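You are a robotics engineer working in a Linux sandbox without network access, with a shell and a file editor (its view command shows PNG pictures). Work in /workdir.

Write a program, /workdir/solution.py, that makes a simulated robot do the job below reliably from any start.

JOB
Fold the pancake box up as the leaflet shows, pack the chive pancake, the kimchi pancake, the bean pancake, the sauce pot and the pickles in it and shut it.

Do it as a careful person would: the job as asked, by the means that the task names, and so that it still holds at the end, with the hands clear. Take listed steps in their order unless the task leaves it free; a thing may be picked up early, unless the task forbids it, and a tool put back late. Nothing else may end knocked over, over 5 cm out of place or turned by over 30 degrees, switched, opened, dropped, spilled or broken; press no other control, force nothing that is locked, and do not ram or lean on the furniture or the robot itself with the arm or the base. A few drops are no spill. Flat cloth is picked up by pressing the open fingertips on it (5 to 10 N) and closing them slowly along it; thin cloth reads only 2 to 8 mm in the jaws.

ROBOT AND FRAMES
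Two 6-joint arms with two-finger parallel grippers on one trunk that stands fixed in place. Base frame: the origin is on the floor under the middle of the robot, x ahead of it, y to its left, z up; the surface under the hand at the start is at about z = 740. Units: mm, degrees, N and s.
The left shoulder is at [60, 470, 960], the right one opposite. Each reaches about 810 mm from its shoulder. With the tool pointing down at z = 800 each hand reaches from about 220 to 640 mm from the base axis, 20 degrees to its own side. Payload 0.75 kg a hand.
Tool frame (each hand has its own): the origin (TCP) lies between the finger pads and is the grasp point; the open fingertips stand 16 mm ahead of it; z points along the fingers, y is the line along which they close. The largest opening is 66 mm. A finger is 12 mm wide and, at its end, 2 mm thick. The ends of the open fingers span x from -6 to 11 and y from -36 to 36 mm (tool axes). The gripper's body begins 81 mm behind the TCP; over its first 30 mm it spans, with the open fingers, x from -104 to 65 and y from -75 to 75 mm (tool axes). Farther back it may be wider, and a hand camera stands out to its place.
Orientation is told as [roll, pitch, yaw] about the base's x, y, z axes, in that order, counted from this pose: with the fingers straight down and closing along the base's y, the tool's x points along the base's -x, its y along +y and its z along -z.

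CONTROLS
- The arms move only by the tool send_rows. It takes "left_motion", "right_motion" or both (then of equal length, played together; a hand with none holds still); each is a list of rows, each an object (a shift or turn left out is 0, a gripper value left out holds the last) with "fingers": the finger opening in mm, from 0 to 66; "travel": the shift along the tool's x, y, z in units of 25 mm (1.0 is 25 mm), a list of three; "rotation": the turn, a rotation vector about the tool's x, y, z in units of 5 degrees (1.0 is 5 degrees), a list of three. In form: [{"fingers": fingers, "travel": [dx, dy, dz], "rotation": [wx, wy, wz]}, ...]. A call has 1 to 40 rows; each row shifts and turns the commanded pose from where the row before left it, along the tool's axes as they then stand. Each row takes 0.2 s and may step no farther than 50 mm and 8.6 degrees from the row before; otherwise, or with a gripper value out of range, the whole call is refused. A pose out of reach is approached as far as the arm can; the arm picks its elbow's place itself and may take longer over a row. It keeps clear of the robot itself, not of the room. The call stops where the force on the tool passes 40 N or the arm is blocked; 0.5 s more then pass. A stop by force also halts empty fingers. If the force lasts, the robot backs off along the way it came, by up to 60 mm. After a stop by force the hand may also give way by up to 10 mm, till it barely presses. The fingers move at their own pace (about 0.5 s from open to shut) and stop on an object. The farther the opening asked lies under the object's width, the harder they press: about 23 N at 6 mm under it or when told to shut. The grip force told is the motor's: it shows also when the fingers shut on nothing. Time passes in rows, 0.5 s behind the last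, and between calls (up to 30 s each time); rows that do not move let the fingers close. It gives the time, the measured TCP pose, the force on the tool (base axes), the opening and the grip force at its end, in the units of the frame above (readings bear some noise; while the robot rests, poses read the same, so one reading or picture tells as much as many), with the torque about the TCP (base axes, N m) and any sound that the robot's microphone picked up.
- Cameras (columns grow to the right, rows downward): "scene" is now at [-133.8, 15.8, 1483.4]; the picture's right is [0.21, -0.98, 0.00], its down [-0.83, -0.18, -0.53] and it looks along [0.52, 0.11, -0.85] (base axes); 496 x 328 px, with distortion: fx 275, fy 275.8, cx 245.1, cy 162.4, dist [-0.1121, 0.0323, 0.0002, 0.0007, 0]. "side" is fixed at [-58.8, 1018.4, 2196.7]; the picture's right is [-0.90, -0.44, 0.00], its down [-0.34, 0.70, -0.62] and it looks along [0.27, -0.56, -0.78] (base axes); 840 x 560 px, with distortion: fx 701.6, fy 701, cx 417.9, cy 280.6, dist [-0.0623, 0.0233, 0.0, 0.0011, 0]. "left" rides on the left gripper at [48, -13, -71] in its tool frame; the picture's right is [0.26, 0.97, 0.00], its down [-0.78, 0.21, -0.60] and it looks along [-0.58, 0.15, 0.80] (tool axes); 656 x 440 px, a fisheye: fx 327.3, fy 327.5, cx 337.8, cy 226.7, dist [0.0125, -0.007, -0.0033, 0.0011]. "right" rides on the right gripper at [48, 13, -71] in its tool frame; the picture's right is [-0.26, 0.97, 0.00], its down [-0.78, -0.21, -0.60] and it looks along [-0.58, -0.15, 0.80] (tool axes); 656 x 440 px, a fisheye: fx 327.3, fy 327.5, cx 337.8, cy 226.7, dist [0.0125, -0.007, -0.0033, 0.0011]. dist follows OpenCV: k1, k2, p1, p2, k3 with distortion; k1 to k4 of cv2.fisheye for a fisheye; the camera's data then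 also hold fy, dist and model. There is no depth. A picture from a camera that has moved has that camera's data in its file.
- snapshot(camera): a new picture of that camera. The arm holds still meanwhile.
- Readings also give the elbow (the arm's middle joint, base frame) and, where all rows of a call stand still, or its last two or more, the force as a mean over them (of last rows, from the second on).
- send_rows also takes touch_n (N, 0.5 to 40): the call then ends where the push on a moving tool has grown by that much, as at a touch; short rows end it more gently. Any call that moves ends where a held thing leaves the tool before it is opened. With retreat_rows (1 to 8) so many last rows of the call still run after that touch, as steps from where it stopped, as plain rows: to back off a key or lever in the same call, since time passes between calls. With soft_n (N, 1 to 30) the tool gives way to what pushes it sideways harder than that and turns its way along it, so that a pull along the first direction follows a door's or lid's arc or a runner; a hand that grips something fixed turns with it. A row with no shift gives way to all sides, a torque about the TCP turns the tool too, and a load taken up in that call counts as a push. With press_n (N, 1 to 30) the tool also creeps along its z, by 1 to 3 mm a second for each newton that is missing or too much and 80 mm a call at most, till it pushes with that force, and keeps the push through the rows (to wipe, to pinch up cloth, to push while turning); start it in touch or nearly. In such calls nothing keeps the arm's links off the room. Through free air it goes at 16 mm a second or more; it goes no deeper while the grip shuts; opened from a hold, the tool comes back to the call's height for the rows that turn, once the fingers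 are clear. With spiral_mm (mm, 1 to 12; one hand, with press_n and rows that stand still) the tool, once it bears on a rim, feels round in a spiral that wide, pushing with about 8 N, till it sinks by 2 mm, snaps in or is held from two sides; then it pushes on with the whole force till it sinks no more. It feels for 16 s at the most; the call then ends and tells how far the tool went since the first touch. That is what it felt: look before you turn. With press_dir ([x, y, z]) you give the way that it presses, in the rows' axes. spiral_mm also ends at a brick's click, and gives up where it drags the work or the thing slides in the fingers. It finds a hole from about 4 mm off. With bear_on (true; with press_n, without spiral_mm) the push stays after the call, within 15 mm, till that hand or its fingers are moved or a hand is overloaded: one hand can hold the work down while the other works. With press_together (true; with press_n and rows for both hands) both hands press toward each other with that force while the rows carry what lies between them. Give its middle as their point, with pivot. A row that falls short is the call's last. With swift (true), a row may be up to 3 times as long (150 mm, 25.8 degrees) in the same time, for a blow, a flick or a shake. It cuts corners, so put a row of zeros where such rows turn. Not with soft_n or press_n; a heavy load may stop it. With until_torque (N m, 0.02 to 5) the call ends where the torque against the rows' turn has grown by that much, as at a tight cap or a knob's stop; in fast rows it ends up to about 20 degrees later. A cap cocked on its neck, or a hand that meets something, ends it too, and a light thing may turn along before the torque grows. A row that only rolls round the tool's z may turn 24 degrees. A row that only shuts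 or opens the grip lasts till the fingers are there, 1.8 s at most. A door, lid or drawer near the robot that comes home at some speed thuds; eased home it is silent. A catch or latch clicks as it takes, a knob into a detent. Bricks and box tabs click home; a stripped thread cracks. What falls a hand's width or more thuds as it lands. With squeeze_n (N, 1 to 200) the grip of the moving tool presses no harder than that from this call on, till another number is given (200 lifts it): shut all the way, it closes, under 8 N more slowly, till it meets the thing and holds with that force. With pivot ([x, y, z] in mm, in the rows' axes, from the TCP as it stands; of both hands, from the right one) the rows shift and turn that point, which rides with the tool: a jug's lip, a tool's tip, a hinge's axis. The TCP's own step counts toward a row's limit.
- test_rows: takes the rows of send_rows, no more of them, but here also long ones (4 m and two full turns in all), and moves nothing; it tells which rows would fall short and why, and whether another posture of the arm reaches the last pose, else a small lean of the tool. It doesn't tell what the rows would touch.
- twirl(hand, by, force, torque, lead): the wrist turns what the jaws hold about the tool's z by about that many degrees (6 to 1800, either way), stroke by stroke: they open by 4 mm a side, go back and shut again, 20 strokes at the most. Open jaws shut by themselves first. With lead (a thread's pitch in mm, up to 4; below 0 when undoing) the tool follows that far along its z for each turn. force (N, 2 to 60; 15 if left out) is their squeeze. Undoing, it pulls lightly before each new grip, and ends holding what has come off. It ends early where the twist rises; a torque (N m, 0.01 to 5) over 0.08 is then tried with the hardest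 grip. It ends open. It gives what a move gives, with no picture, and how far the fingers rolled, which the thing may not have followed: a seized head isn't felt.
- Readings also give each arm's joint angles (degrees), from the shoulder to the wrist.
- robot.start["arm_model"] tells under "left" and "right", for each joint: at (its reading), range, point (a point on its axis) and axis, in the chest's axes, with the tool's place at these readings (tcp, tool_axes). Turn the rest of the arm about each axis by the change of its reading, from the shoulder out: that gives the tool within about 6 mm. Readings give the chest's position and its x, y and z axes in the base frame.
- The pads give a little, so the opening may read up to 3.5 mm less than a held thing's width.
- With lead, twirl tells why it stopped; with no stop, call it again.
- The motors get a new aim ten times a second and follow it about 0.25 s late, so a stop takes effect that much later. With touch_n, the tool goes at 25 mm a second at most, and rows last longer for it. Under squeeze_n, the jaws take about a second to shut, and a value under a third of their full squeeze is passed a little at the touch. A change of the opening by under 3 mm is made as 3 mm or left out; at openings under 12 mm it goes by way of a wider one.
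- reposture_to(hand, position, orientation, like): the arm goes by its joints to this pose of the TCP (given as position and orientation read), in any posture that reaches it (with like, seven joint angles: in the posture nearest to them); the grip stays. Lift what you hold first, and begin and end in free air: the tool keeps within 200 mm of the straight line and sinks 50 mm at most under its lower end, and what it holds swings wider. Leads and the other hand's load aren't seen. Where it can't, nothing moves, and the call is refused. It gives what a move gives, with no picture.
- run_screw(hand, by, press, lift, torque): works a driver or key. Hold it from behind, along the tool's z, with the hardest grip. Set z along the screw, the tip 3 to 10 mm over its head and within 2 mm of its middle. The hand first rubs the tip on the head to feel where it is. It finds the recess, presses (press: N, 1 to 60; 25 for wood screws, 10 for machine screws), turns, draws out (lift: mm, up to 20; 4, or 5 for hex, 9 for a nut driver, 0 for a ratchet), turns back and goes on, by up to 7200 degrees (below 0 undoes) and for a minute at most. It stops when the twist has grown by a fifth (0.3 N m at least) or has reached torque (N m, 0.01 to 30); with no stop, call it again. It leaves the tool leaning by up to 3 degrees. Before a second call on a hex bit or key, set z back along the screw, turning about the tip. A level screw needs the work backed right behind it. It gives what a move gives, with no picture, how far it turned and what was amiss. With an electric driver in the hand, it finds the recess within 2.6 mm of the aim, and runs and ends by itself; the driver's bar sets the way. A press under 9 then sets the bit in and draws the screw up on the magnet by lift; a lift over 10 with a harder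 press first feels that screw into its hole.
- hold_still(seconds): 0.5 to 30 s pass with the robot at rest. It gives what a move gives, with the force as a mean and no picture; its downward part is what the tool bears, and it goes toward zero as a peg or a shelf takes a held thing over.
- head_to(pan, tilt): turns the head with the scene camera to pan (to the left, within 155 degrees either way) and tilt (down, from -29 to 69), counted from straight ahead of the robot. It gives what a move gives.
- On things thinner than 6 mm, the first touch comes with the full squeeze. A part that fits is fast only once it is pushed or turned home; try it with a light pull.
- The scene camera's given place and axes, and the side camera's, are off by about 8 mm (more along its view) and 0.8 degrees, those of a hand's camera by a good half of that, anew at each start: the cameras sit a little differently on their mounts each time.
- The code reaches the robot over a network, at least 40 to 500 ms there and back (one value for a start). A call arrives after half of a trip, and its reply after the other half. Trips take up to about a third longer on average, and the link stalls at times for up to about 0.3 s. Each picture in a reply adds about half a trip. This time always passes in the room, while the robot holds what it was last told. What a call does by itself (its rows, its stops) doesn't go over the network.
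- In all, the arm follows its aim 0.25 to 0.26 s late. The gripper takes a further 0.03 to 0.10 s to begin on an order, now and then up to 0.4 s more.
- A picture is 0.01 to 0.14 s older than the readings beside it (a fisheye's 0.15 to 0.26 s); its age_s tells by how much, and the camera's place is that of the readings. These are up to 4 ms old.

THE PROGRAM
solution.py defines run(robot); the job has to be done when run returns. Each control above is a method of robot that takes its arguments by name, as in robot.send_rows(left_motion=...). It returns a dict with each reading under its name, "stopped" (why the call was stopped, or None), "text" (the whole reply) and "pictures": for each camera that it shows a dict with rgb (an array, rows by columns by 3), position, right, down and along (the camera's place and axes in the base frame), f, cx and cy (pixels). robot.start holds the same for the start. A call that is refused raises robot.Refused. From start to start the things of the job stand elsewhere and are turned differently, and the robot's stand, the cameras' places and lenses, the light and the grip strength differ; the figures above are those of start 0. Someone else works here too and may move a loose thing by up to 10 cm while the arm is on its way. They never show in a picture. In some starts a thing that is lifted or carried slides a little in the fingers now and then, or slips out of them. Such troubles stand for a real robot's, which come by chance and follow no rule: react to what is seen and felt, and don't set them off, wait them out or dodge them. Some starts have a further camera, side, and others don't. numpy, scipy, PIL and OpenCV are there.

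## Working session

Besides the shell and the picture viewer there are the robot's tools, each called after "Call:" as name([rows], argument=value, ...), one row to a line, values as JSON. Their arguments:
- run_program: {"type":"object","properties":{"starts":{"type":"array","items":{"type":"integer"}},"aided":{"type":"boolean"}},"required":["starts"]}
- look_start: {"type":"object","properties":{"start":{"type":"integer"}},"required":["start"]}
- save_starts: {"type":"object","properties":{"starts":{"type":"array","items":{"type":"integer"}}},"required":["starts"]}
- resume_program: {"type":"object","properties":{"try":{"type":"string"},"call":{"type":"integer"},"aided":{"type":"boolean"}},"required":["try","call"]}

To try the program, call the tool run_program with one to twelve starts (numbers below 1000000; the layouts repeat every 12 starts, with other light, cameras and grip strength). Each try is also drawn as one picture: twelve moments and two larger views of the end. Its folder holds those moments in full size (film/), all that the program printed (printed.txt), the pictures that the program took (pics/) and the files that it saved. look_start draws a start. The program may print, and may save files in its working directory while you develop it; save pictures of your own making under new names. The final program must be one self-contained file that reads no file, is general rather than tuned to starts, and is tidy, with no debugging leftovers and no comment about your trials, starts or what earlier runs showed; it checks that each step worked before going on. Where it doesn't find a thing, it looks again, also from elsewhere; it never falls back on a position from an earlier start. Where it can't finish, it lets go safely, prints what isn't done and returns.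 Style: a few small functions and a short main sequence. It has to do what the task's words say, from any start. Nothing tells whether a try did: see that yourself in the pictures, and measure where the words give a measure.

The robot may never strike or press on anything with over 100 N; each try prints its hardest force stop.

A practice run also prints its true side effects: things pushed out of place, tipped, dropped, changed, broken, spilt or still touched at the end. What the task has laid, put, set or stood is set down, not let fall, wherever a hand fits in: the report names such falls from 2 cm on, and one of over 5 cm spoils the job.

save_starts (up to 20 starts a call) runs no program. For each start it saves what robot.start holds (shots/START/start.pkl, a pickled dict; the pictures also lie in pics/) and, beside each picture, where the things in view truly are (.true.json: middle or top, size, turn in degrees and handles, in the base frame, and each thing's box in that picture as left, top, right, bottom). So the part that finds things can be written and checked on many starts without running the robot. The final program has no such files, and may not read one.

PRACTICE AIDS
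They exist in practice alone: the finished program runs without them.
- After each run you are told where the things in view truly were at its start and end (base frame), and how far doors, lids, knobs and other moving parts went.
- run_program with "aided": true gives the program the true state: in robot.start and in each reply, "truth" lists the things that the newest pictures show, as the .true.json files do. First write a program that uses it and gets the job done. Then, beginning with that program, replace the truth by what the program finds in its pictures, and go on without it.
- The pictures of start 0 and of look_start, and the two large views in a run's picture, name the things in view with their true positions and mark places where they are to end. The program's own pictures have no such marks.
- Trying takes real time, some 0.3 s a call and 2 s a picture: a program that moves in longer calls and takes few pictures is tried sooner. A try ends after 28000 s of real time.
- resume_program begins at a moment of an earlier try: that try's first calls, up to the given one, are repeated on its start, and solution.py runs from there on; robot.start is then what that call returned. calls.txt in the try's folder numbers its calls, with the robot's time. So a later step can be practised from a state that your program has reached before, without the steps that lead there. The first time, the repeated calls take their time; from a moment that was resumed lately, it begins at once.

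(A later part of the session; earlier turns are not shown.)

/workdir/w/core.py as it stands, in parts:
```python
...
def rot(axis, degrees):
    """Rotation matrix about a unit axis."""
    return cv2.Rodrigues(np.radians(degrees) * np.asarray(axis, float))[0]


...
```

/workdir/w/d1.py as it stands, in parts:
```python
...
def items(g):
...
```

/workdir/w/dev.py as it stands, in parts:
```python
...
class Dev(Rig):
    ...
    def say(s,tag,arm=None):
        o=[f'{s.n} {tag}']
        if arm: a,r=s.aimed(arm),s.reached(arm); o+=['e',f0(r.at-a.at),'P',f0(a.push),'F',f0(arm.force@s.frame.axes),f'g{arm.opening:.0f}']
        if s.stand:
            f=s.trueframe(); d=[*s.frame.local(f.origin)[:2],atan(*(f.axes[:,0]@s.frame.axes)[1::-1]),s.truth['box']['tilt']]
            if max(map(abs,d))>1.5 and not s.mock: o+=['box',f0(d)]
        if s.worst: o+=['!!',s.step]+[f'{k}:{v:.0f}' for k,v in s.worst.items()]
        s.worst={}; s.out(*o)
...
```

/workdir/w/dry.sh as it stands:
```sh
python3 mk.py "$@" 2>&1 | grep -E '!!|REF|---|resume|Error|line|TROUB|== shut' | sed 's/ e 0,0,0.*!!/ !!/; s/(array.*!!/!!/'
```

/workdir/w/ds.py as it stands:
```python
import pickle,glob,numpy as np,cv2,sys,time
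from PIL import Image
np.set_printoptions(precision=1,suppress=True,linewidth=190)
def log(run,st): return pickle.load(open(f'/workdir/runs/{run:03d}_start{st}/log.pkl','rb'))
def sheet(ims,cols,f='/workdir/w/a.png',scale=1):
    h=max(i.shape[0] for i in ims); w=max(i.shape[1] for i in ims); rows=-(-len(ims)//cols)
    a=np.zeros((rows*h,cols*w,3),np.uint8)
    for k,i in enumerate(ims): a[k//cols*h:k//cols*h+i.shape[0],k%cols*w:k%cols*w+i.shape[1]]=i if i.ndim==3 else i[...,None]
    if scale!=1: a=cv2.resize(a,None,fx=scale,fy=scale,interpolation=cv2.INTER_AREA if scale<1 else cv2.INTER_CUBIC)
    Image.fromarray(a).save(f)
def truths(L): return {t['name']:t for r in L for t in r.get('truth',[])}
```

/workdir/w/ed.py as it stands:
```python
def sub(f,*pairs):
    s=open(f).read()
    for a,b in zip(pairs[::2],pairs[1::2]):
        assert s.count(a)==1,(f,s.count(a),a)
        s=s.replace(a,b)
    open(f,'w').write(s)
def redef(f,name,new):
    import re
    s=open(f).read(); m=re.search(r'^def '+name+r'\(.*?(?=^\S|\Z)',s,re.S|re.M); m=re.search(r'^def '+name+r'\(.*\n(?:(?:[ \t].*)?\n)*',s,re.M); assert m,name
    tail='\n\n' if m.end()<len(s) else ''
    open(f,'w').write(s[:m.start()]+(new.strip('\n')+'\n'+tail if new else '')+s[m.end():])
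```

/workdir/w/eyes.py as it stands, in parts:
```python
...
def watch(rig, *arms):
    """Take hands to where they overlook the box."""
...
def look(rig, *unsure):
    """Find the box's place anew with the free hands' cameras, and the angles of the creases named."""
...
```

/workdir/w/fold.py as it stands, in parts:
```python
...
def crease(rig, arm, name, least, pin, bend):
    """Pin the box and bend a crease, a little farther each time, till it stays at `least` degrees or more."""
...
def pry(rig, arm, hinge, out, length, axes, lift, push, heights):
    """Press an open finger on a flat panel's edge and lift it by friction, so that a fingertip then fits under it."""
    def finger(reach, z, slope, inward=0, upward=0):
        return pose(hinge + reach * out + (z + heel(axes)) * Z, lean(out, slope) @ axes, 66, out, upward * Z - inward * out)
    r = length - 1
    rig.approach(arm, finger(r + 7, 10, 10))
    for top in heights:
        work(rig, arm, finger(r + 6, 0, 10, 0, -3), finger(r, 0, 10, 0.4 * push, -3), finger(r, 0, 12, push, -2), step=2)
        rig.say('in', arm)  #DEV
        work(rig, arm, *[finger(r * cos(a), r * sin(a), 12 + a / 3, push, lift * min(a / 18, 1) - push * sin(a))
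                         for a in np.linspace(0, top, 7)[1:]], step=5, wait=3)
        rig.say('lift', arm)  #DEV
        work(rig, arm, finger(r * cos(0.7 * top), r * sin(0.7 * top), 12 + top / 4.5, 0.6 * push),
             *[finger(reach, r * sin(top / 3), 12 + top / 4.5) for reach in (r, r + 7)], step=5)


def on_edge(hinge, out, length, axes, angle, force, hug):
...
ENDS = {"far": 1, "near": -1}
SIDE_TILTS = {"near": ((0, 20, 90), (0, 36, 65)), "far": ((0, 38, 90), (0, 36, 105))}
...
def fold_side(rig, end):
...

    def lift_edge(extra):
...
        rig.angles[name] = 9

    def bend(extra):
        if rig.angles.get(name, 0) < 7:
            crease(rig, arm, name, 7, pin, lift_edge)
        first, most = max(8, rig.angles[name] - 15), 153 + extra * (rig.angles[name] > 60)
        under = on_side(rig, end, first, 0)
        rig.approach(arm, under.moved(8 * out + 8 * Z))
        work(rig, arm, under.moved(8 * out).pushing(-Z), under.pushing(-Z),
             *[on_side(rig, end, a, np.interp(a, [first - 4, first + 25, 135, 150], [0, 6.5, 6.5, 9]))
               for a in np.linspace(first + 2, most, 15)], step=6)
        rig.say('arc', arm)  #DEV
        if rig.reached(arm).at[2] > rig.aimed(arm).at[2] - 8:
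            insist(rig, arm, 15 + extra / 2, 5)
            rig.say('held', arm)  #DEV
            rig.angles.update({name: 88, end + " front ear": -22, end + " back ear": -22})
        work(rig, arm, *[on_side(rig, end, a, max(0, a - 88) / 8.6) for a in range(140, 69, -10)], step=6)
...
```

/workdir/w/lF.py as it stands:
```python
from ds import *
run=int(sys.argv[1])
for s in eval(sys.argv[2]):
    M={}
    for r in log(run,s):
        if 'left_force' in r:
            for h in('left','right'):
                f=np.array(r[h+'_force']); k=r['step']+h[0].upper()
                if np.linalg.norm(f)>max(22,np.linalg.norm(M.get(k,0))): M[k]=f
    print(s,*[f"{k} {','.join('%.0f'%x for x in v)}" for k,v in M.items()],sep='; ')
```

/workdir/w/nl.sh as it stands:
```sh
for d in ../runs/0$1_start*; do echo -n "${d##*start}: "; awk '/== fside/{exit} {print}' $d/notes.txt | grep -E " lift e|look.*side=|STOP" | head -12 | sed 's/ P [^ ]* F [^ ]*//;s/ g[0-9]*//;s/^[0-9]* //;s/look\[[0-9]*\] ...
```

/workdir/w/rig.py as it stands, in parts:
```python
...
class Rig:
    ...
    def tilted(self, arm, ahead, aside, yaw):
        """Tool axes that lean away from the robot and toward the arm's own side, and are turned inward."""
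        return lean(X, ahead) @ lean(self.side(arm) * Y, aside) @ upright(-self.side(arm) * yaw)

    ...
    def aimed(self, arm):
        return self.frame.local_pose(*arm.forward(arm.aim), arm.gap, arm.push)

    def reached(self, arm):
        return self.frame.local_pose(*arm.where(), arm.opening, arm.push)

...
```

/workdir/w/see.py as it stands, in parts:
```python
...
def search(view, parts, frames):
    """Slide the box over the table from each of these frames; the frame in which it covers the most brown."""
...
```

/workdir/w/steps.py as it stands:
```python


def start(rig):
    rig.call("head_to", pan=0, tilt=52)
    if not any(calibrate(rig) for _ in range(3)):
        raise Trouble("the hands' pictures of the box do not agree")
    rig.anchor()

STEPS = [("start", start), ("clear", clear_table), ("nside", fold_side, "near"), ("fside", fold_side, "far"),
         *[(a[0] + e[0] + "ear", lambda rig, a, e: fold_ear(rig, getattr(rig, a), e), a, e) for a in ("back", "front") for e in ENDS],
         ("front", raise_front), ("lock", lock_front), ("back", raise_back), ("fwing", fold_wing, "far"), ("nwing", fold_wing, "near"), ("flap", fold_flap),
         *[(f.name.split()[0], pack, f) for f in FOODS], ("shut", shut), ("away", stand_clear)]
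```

Call:
run_program(starts=[160,169,171,175], aided=true)

```text
start 160: the program ran to its end; ended at 360 s after 169 calls; force stops 0; side effects: jeon box is still touched; picture: runs/071_start160/film.png
truly, at the start (base frame, mm): pancake box middle [432.0, 58.0, 741.0], turned 158.0 degrees; chive pancake middle [303.0, 392.0, 748.0], turned -132.0 degrees; pancake box inside top [432.0, 57.0, 743.0], turned 158.0 degrees; kimchi pancake middle [638.0, 428.0, 748.0], turned 130.0 degrees; bean pancake middle [585.0, 309.0, 748.0], turned 130.0 degrees; sauce pot middle [565.0, -389.0, 752.0], turned -25.0 degrees; pickles middle [435.0, -371.0, 752.0], turned -60.0 degrees; pancake box right front ear middle [361.0, 219.0, 741.0], turned to -0.0 degrees (shut 90.0, open 0.0); pancake box right side middle [316.0, 105.0, 741.0], turned to 0.0 degrees (shut 90.0, open 0.0); pancake box front wall middle [477.0, 170.0, 741.0], turned to -0.0 degrees (shut 90.0, open 0.0); pancake box wall top middle [488.0, 196.0, 741.0], turned to -0.0 degrees (shut 90.0, open 0.0); pancake box inner wall middle [498.0, 221.0, 741.0], turned to 0.0 degrees (shut 90.0, open 0.0); pancake box right back ear middle [271.0, -7.0, 741.0], turned to 0.0 degrees (shut 90.0, open 0.0); pancake box right lid wing middle [236.0, -121.0, 741.0], turned to 0.0 degrees (shut 90.0, open 0.0); pancake box back wall middle [388.0, -54.0, 741.0], turned to -0.0 degrees (shut 90.0, open 0.0); pancake box lid middle [345.0, -161.0, 741.0], turned to 0.0 degrees (shut 90.0, open 0.0)
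truly, at the end (base frame, mm): pancake box middle [357.0, 4.0, 741.0], turned 178.0 degrees; chive pancake middle [303.0, 392.0, 748.0], turned -132.0 degrees; pancake box inside top [357.0, 2.0, 743.0], turned 178.0 degrees; kimchi pancake middle [638.0, 428.0, 748.0], turned 130.0 degrees; bean pancake middle [585.0, 309.0, 748.0], turned 130.0 degrees; sauce pot middle [641.0, -408.0, 752.0], turned -35.0 degrees; pickles middle [476.0, -426.0, 752.0], turned -60.0 degrees; pancake box left side middle [458.0, 1.0, 766.0], turned to 93.1 degrees (shut 90.0, open 0.0); pancake box front wall middle [361.0, 125.0, 742.0], turned to 0.0 degrees (shut 90.0, open 0.0); pancake box left front ear middle [479.0, 116.0, 766.0], turned to -37.5 degrees (shut 90.0, open 0.0); pancake box back wall middle [353.0, -117.0, 741.0], turned to 0.0 degrees (shut 90.0, open 0.0); pancake box right side middle [256.0, 7.0, 766.0], turned to 90.8 degrees (shut 90.0, open 0.0); pancake box wall top middle [362.0, 152.0, 742.0], turned to -0.0 degrees (shut 90.0, open 0.0); pancake box left back ear middle [469.0, -115.0, 766.0], turned to -35.6 degrees (shut 90.0, open 0.0); pancake box inner wall middle [363.0, 179.0, 742.0], turned to -0.0 degrees (shut 90.0, open 0.0); pancake box right back ear middle [238.0, -108.0, 766.0], turned to -31.7 degrees (shut 90.0, open 0.0)
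truly, parts that move: pancake box right front ear turns from 90 (shut) to 0 (open) degrees: -0 at the start, -60 to -0 on the way, -31.7 at the end; pancake box right side turns from 90 (shut) to 0 (open) degrees: 0 at the start, 0 to 155.1 on the way, 90.8 at the end; pancake box front wall turns from 90 (shut) to 0 (open) degrees: -0 at the start, -0 to 0.1 on the way, 0 at the end; pancake box wall top turns from 90 (shut) to 0 (open) degrees: -0 at the start, -0 to -0 on the way, -0 at the end; pancake box inner wall turns from 90 (shut) to 0 (open) degrees: 0 at the start, 0 to 0 on the way, -0 at the end; pancake box right back ear turns from 90 (shut) to 0 (open) degrees: 0 at the start, -60 to 0 on the way, -31.7 at the end; pancake box right lid wing turns from 90 (shut) to 0 (open) degrees: 0 at the start, 0 to 0.1 on the way, 0.1 at the end; pancake box back wall turns from 90 (shut) to 0 (open) degrees: -0 at the start, -0 to -0 on the way, 0 at the end

start 169: the program ran to its end; ended at 372 s after 182 calls; force stops 0; side effects: jeon box is still touched; picture: runs/071_start169/film.png
truly, at the start (base frame, mm): pancake box middle [412.0, 68.0, 741.0], turned 172.0 degrees; chive pancake middle [338.0, 377.0, 748.0], turned -147.0 degrees; pancake box inside top [412.0, 67.0, 743.0], turned 172.0 degrees; kimchi pancake middle [484.0, 424.0, 748.0], turned 104.0 degrees; bean pancake middle [608.0, 409.0, 748.0], turned -103.0 degrees; sauce pot middle [339.0, -385.0, 752.0], turned 118.0 degrees; pickles middle [462.0, -364.0, 752.0], turned -18.0 degrees; pancake box wall top middle [433.0, 215.0, 741.0], turned to -0.0 degrees (shut 90.0, open 0.0); pancake box inner wall middle [437.0, 242.0, 741.0], turned to 0.0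 degrees (shut 90.0, open 0.0); pancake box front wall middle [429.0, 188.0, 741.0], turned to -0.0 degrees (shut 90.0, open 0.0); pancake box right front ear middle [305.0, 208.0, 741.0], turned to -0.0 degrees (shut 90.0, open 0.0); pancake box right side middle [287.0, 87.0, 741.0], turned to 0.0 degrees (shut 90.0, open 0.0); pancake box left front ear middle [554.0, 171.0, 741.0], turned to -0.0 degrees (shut 90.0, open 0.0); pancake box right back ear middle [270.0, -32.0, 741.0], turned to 0.0 degrees (shut 90.0, open 0.0); pancake box right lid wing middle [262.0, -152.0, 741.0], turned to 0.0 degrees (shut 90.0, open 0.0); pancake box back wall middle [394.0, -51.0, 741.0], turned to -0.0 degrees (shut 90.0, open 0.0)
truly, at the end (base frame, mm): pancake box middle [363.0, 5.0, 741.0], turned 178.0 degrees; chive pancake middle [338.0, 377.0, 748.0], turned -147.0 degrees; pancake box inside top [363.0, 4.0, 743.0], turned 178.0 degrees; kimchi pancake middle [484.0, 424.0, 748.0], turned 104.0 degrees; bean pancake middle [608.0, 409.0, 748.0], turned -103.0 degrees; sauce pot middle [358.0, -515.0, 752.0], turned 88.0 degrees; pickles middle [484.0, -419.0, 752.0], turned -17.0 degrees; pancake box left side middle [463.0, 2.0, 766.0], turned to 93.3 degrees (shut 90.0, open 0.0); pancake box front wall middle [367.0, 126.0, 742.0], turned to 0.0 degrees (shut 90.0, open 0.0); pancake box left front ear middle [485.0, 117.0, 767.0], turned to -38.9 degrees (shut 90.0, open 0.0); pancake box back wall middle [359.0, -115.0, 741.0], turned to 0.0 degrees (shut 90.0, open 0.0); pancake box right side middle [262.0, 8.0, 766.0], turned to 90.0 degrees (shut 90.0, open 0.0); pancake box wall top middle [368.0, 153.0, 742.0], turned to -0.0 degrees (shut 90.0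, open 0.0); pancake box left back ear middle [476.0, -113.0, 766.0], turned to -37.4 degrees (shut 90.0, open 0.0); pancake box inner wall middle [369.0, 180.0, 742.0], turned to -0.0 degrees (shut 90.0, open 0.0); pancake box right back ear middle [244.0, -107.0, 765.0], turned to -30.6 degrees (shut 90.0, open 0.0)
truly, parts that move: pancake box wall top turns from 90 (shut) to 0 (open) degrees: -0 at the start, -0 to -0 on the way, -0 at the end; pancake box inner wall turns from 90 (shut) to 0 (open) degrees: 0 at the start, 0 to 0 on the way, -0 at the end; pancake box front wall turns from 90 (shut) to 0 (open) degrees: -0 at the start, -0 to 0.1 on the way, 0 at the end; pancake box right front ear turns from 90 (shut) to 0 (open) degrees: -0 at the start, -59.1 to -0 on the way, -30.6 at the end; pancake box right side turns from 90 (shut) to 0 (open) degrees: 0 at the start, 0 to 154.8 on the way, 90 at the end; pancake box left front ear turns from 90 (shut) to 0 (open) degrees: -0 at the start, -71.5 to -0 on the way, -38.9 at the end; pancake box right back ear turns from 90 (shut) to 0 (open) degrees: 0 at the start, -59.1 to 0 on the way, -30.6 at the end; pancake box right lid wing turns from 90 (shut) to 0 (open) degrees: 0 at the start, 0 to 0.1 on the way, 0.1 at the end

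start 171: the program ran to its end; ended at 351 s after 160 calls; force stops 0; side effects: jeon box is still touched; picture: runs/071_start171/film.png
truly, at the start (base frame, mm): pancake box middle [418.0, 6.0, 741.0], turned 163.0 degrees; chive pancake middle [301.0, 305.0, 748.0], turned 146.0 degrees; pancake box inside top [418.0, 5.0, 743.0], turned 163.0 degrees; kimchi pancake middle [561.0, 275.0, 748.0], turned -29.0 degrees; bean pancake middle [443.0, 357.0, 748.0], turned -170.0 degrees; sauce pot middle [567.0, -487.0, 752.0], turned -56.0 degrees; pickles middle [318.0, -473.0, 752.0], turned 46.0 degrees; pancake box lid middle [349.0, -219.0, 741.0], turned to 0.0 degrees (shut 90.0, open 0.0); pancake box back wall middle [383.0, -109.0, 741.0], turned to -0.0 degrees (shut 90.0, open 0.0); pancake box left lid wing middle [458.0, -257.0, 741.0], turned to 0.0 degrees (shut 90.0, open 0.0); pancake box right lid wing middle [237.0, -188.0, 741.0], turned to 0.0 degrees (shut 90.0, open 0.0); pancake box lid flap middle [316.0, -325.0, 741.0], turned to 0.0 degrees (shut 90.0, open 0.0); pancake box left back ear middle [503.0, -146.0, 741.0], turned to 0.0 degrees (shut 90.0, open 0.0); pancake box right back ear middle [263.0, -71.0, 741.0], turned to 0.0 degrees (shut 90.0, open 0.0); pancake box right front ear middle [335.0, 160.0, 741.0], turned to -0.0 degrees (shut 90.0, open 0.0); pancake box right side middle [298.0, 44.0, 741.0], turned to 0.0 degrees (shut 90.0, open 0.0)
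truly, at the end (base frame, mm): pancake box middle [354.0, 1.0, 741.0], turned 177.0 degrees; chive pancake middle [301.0, 305.0, 748.0], turned 146.0 degrees; pancake box inside top [354.0, -1.0, 743.0], turned 177.0 degrees; kimchi pancake middle [561.0, 275.0, 748.0], turned -29.0 degrees; bean pancake middle [443.0, 357.0, 748.0], turned -170.0 degrees; sauce pot middle [567.0, -487.0, 752.0], turned -56.0 degrees; pickles middle [346.0, -521.0, 752.0], turned 35.0 degrees; pancake box left side middle [454.0, -5.0, 766.0], turned to 93.3 degrees (shut 90.0, open 0.0); pancake box front wall middle [361.0, 121.0, 742.0], turned to 0.0 degrees (shut 90.0, open 0.0); pancake box left front ear middle [479.0, 110.0, 767.0], turned to -38.3 degrees (shut 90.0, open 0.0); pancake box back wall middle [347.0, -120.0, 741.0], turned to 0.0 degrees (shut 90.0, open 0.0); pancake box right side middle [253.0, 7.0, 766.0], turned to 89.8 degrees (shut 90.0, open 0.0); pancake box wall top middle [363.0, 149.0, 742.0], turned to -0.0 degrees (shut 90.0, open 0.0); pancake box left back ear middle [463.0, -121.0, 766.0], turned to -36.9 degrees (shut 90.0, open 0.0); pancake box inner wall middle [364.0, 175.0, 742.0], turned to -0.0 degrees (shut 90.0, open 0.0); pancake box right back ear middle [233.0, -110.0, 765.0], turned to -28.1 degrees (shut 90.0, open 0.0)
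truly, parts that move: pancake box lid turns from 90 (shut) to 0 (open) degrees: 0 at the start, 0 to 0 on the way, 0 at the end; pancake box back wall turns from 90 (shut) to 0 (open) degrees: -0 at the start, -0 to -0 on the way, 0 at the end; pancake box left lid wing turns from 90 (shut) to 0 (open) degrees: 0 at the start, 0 to 0.1 on the way, 0.1 at the end; pancake box right lid wing turns from 90 (shut) to 0 (open) degrees: 0 at the start, 0 to 0.1 on the way, 0.1 at the end; pancake box lid flap turns from 90 (shut) to 0 (open) degrees: 0 at the start, 0 to 0 on the way, 0 at the end; pancake box left back ear turns from 90 (shut) to 0 (open) degrees: 0 at the start, -68 to 0 on the way, -36.9 at the end; pancake box right back ear turns from 90 (shut) to 0 (open) degrees: 0 at the start, -54.8 to 0 on the way, -28.1 at the end; pancake box right front ear turns from 90 (shut) to 0 (open) degrees: -0 at the start, -54.8 to -0 on the way, -28.1 at the end

start 175: the program ran to its end; ended at 395 s after 183 calls; force stops 0; side effects: jeon box is still touched; picture: runs/071_start175/film.png
truly, at the start (base frame, mm): pancake box middle [477.0, -37.0, 741.0], turned 20.0 degrees; chive pancake middle [349.0, 374.0, 748.0], turned -29.0 degrees; pancake box inside top [476.0, -35.0, 743.0], turned 20.0 degrees; kimchi pancake middle [580.0, 500.0, 748.0], turned -153.0 degrees; bean pancake middle [636.0, 223.0, 748.0], turned -170.0 degrees; sauce pot middle [712.0, -292.0, 752.0], turned 151.0 degrees; pickles middle [528.0, -303.0, 752.0], turned 162.0 degrees; pancake box left front ear middle [401.0, -195.0, 741.0], turned to -0.0 degrees (shut 90.0, open 0.0); pancake box left side middle [359.0, -80.0, 741.0], turned to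 0.0 degrees (shut 90.0, open 0.0); pancake box front wall middle [519.0, -150.0, 741.0], turned to -0.0 degrees (shut 90.0, open 0.0); pancake box wall top middle [528.0, -176.0, 741.0], turned to -0.0 degrees (shut 90.0, open 0.0); pancake box lid flap middle [356.0, 289.0, 741.0], turned to 0.0 degrees (shut 90.0, open 0.0); pancake box right lid wing middle [502.0, 228.0, 741.0], turned to 0.0 degrees (shut 90.0, open 0.0); pancake box lid middle [395.0, 185.0, 741.0], turned to 0.0 degrees (shut 90.0, open 0.0); pancake box inner wall middle [537.0, -201.0, 741.0], turned to 0.0 degrees (shut 90.0, open 0.0); pancake box left back ear middle [317.0, 33.0, 741.0], turned to 0.0 degrees (shut 90.0, open 0.0)
truly, at the end (base frame, mm): pancake box middle [359.0, 0.0, 741.0], turned 1.0 degrees; chive pancake middle [374.0, 540.0, 748.0], turned 11.0 degrees; pancake box inside top [359.0, 2.0, 743.0], turned 1.0 degrees; kimchi pancake middle [580.0, 500.0, 748.0], turned -153.0 degrees; bean pancake middle [498.0, 427.0, 748.0], turned -162.0 degrees; sauce pot middle [712.0, -292.0, 752.0], turned 151.0 degrees; pickles middle [528.0, -303.0, 752.0], turned 162.0 degrees; pancake box right side middle [459.0, 2.0, 766.0], turned to 93.8 degrees (shut 90.0, open 0.0); pancake box front wall middle [362.0, -121.0, 742.0], turned to 0.0 degrees (shut 90.0, open 0.0); pancake box right front ear middle [481.0, -113.0, 767.0], turned to -40.0 degrees (shut 90.0, open 0.0); pancake box left side middle [258.0, -2.0, 766.0], turned to 90.1 degrees (shut 90.0, open 0.0); pancake box back wall middle [357.0, 121.0, 741.0], turned to 0.0 degrees (shut 90.0, open 0.0); pancake box wall top middle [363.0, -148.0, 742.0], turned to -0.0 degrees (shut 90.0, open 0.0); pancake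 box right back ear middle [473.0, 117.0, 766.0], turned to -37.3 degrees (shut 90.0, open 0.0); pancake box inner wall middle [363.0, -175.0, 742.0], turned to -0.0 degrees (shut 90.0, open 0.0); pancake box left back ear middle [242.0, 114.0, 765.0], turned to -30.2 degrees (shut 90.0, open 0.0)
truly, parts that move: pancake box left front ear turns from 90 (shut) to 0 (open) degrees: -0 at the start, -58.4 to -0 on the way, -30.2 at the end; pancake box left side turns from 90 (shut) to 0 (open) degrees: 0 at the start, 0 to 154.6 on the way, 90.1 at the end; pancake box front wall turns from 90 (shut) to 0 (open) degrees: -0 at the start, -0 to 0.1 on the way, 0 at the end; pancake box wall top turns from 90 (shut) to 0 (open) degrees: -0 at the start, -0 to -0 on the way, -0 at the end; pancake box lid flap turns from 90 (shut) to 0 (open) degrees: 0 at the start, 0 to 0 on the way, 0 at the end; pancake box right lid wing turns from 90 (shut) to 0 (open) degrees: 0 at the start, 0 to 0.1 on the way, 0.1 at the end; pancake box lid turns from 90 (shut) to 0 (open) degrees: 0 at the start, 0 to 0 on the way, -0 at the end; pancake box inner wall turns from 90 (shut) to 0 (open) degrees: 0 at the start, 0 to 0 on the way, -0 at the end
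```

```bash
cd /workdir/w; sh nl.sh 71; python3 lF.py 71 "(160,169,171,175)"
```

```text
160: lift e -3,0,-2| near=20/12| near=92/91|lift e 1,5,-5 box -2,-1,2,0| far=11/11| far=94/93|
169: lift e 2,0,3| near=20/14| near=91/90|lift e 0,5,-3 box -3,-1,2,0| far=11/13| far=94/93|
171: lift e -1,3,-1| near=9/10| near=90/90|lift e 1,6,-4 box -4,-2,2,0| far=8/8| far=93/93|
175: lift e -3,0,0| near=8/11| near=91/90|lift e 2,5,0| far=12/13| far=94/94|
160; nsideL -3,3,30; nsideR -11,-7,19; fsideL -2,2,27
169; nsideL -2,3,29; nsideR -12,-9,19; fsideL -17,4,24
171; nsideR -14,-4,17; nsideL -4,5,29; fsideL -15,4,24
175; nsideL -10,8,20; nsideR -3,-4,28; fsideR -16,-4,25
```

```bash
cd /workdir/w; export OMP_NUM_THREADS=1; python3 - <<'E'
from ed import *
sub('fold.py','''    def lift_edge(extra):
        corner_first = rot(Z, 8 * ENDS[end]) @ rig.tilted(arm, *SIDE_TILTS[end][0])
        pry(rig, arm, 101.5 * out + 22 * Y, out, 48.2, corner_first, 8, 19 + extra / 4, (36,))
        rig.angles[name] = 9

    def bend(extra):
        if rig.angles.get(name, 0) < 7:
            crease(rig, arm, name, 7, pin, lift_edge)
''','''    def bend(extra):
        if rig.angles.get(name, 0) < 48:
            corner_first = rot(Z, 8 * ENDS[end]) @ rig.tilted(arm, *SIDE_TILTS[end][0])
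            if not pry(rig, arm, 101.5 * out + 22 * Y, out, 48.2, corner_first, 8.5, 19 + extra / 4, (36,)):
                return
            rig.angles[name] = 11
            watch(rig, arm)
            look(rig)
''',
'''    """Press an open finger on a flat panel's edge and lift it by friction, so that a fingertip then fits under it."""
''','''    """Press an open finger on a flat panel's edge and lift it by friction, so that a fingertip then fits under it.
    Tells whether the finger stayed on the panel."""
''',
'''        rig.say('lift', arm)  #DEV
''','''        rig.say('lift', arm)  #DEV
        stayed = (rig.aimed(arm).at - rig.reached(arm).at) @ out < 2 * push
''',
'''for reach in (r, r + 7)], step=5)
''','''for reach in (r, r + 7)], step=5)
    return stayed
''')
E
cat > t34.py <<'E'
import glob,re,sys,collections
# attempts per step and the angles they left
R=collections.defaultdict(list)
for d in sorted(sum([glob.glob(f'../runs/0{r}_start*') for r in sys.argv[1:]],[])):
    buf=[]
    for l in open(d+'/notes.txt'):
        if m:=re.search(r'== (\w+)',l):
            t=''.join(buf); buf=[]; s=m[1]
            key={'nside':' arc e| lift e','fside':' arc e| lift e','front':' up e','lock':' ease .* e','back':' up e','fwing':' grip e| touch e','nwing':' grip e| touch e','flap':' grip e','shut':' press e','clear':'XX','start':'calibrated'}.get(s,' held e' if 'ear' in s else ' there ')
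            R[s].append((d.split('start')[1],len(re.findall(key,t)),len(re.findall('STOP.*force',t)),len(re.findall('WRONG frame',t))))
        else: buf.append(l)
for s,v in R.items():
    c=collections.Counter(x[1] for x in v).most_common(1)[0][0]
    print(s,len(v),'usual',c,[x for x in v if x[1]!=c or x[2] or x[3]])
E
python3 t34.py 61 69; for d in ../runs/069_start*; do awk '/== fnear/{f=1} /== back/{f=0} f' $d/notes.txt | grep " lift e" | awk '{printf "%s ", $4}'; echo -n "| "; done; sh dry.sh steps.py dry=0 | tail -1
```

```text
start 24 usual 1 []
clear 24 usual 0 []
nside 22 usual 2 [('145', 3, 0, 0), ('147', 3, 0, 0), ('153', 3, 0, 0), ('155', 3, 0, 0), ('168', 4, 0, 0), ('170', 3, 0, 0), ('172', 3, 0, 0), ('173', 3, 2, 0), ('174', 4, 0, 0), ('175', 4, 0, 0), ('177', 3, 0, 0), ('178', 3, 1, 0), ('179', 5, 0, 0)]
fside 22 usual 2 [('155', 3, 0, 0), ('168', 4, 0, 0), ('178', 5, 1, 2)]
bfear 22 usual 1 []
bnear 22 usual 1 []
ffear 22 usual 1 []
fnear 22 usual 1 []
front 22 usual 1 []
lock 22 usual 3 []
back 22 usual 1 []
fwing 22 usual 2 [('153', 2, 0, 1)]
nwing 22 usual 2 [('146', 3, 0, 0)]
flap 22 usual 1 []
chive 22 usual 1 [('144', 2, 0, 0), ('150', 2, 0, 0), ('155', 2, 0, 0)]
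kimchi 22 usual 1 []
bean 22 usual 1 []
sauce 22 usual 1 [('151', 2, 0, 0), ('175', 2, 0, 0)]
pickles 22 usual 1 [('177', 2, 0, 0)]
shut 22 usual 1 []
away 10 usual 0 []
-1,1,0 -2,7,2 -4,-5,0 | | 0,-1,-1 -3,4,2 -3,-5,0 | | 1,-2,-2 -3,9,1 -1,-5,1 | -2,0,-1 -1,6,4 -2,-6,1 | -1,-1,-2 -4,5,1 -6,-5,-3 | 0,-1,-2 -1,4,1 -3,-6,0 | -1,-1,0 -4,6,3 -2,-6,2 | -2,-1,-2 -3,8,4 -7,-12,0 | 3,0,1 1,7,6 -1,-5,1 | 1,-2,-2 0,4,1 -2,-5,0 | 393 == shut t=1762
```

```bash
cd /workdir/w && wc -l core.py rig.py box.py see.py eyes.py fold.py pack.py main.py && cat main.py && python3 mk.py steps.py
```

```text
  159 core.py
  233 rig.py
   43 box.py
  268 see.py
  149 eyes.py
  421 fold.py
  308 pack.py
   28 main.py
 1609 total


# ---------------------------------------------------------------- the job

def get_bearings(rig):
    rig.call("head_to", pan=0, tilt=52)
    if not any(calibrate(rig) for _ in range(3)):
        raise Trouble("the hands' pictures of the box do not agree")


def pack_all(rig):
    for food in FOODS:
        pack(rig, food)


def run(robot):
    rig = Rig(robot)
    to_do = [("finding the box", get_bearings), ("making room", clear_table), ("folding the box", fold_box),
             ("packing the food", pack_all), ("shutting the lid", shut), ("taking the hands away", stand_clear)]
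    try:
        while to_do:
            to_do[0][1](rig)
            del to_do[0]
    except (Trouble, robot.Refused) as trouble:
        with suppress(Trouble, robot.Refused):
            rig.let_go()
            stand_clear(rig)
        print(f"Not done: {', '.join(name for name, _ in to_do)} ({trouble}).")
```

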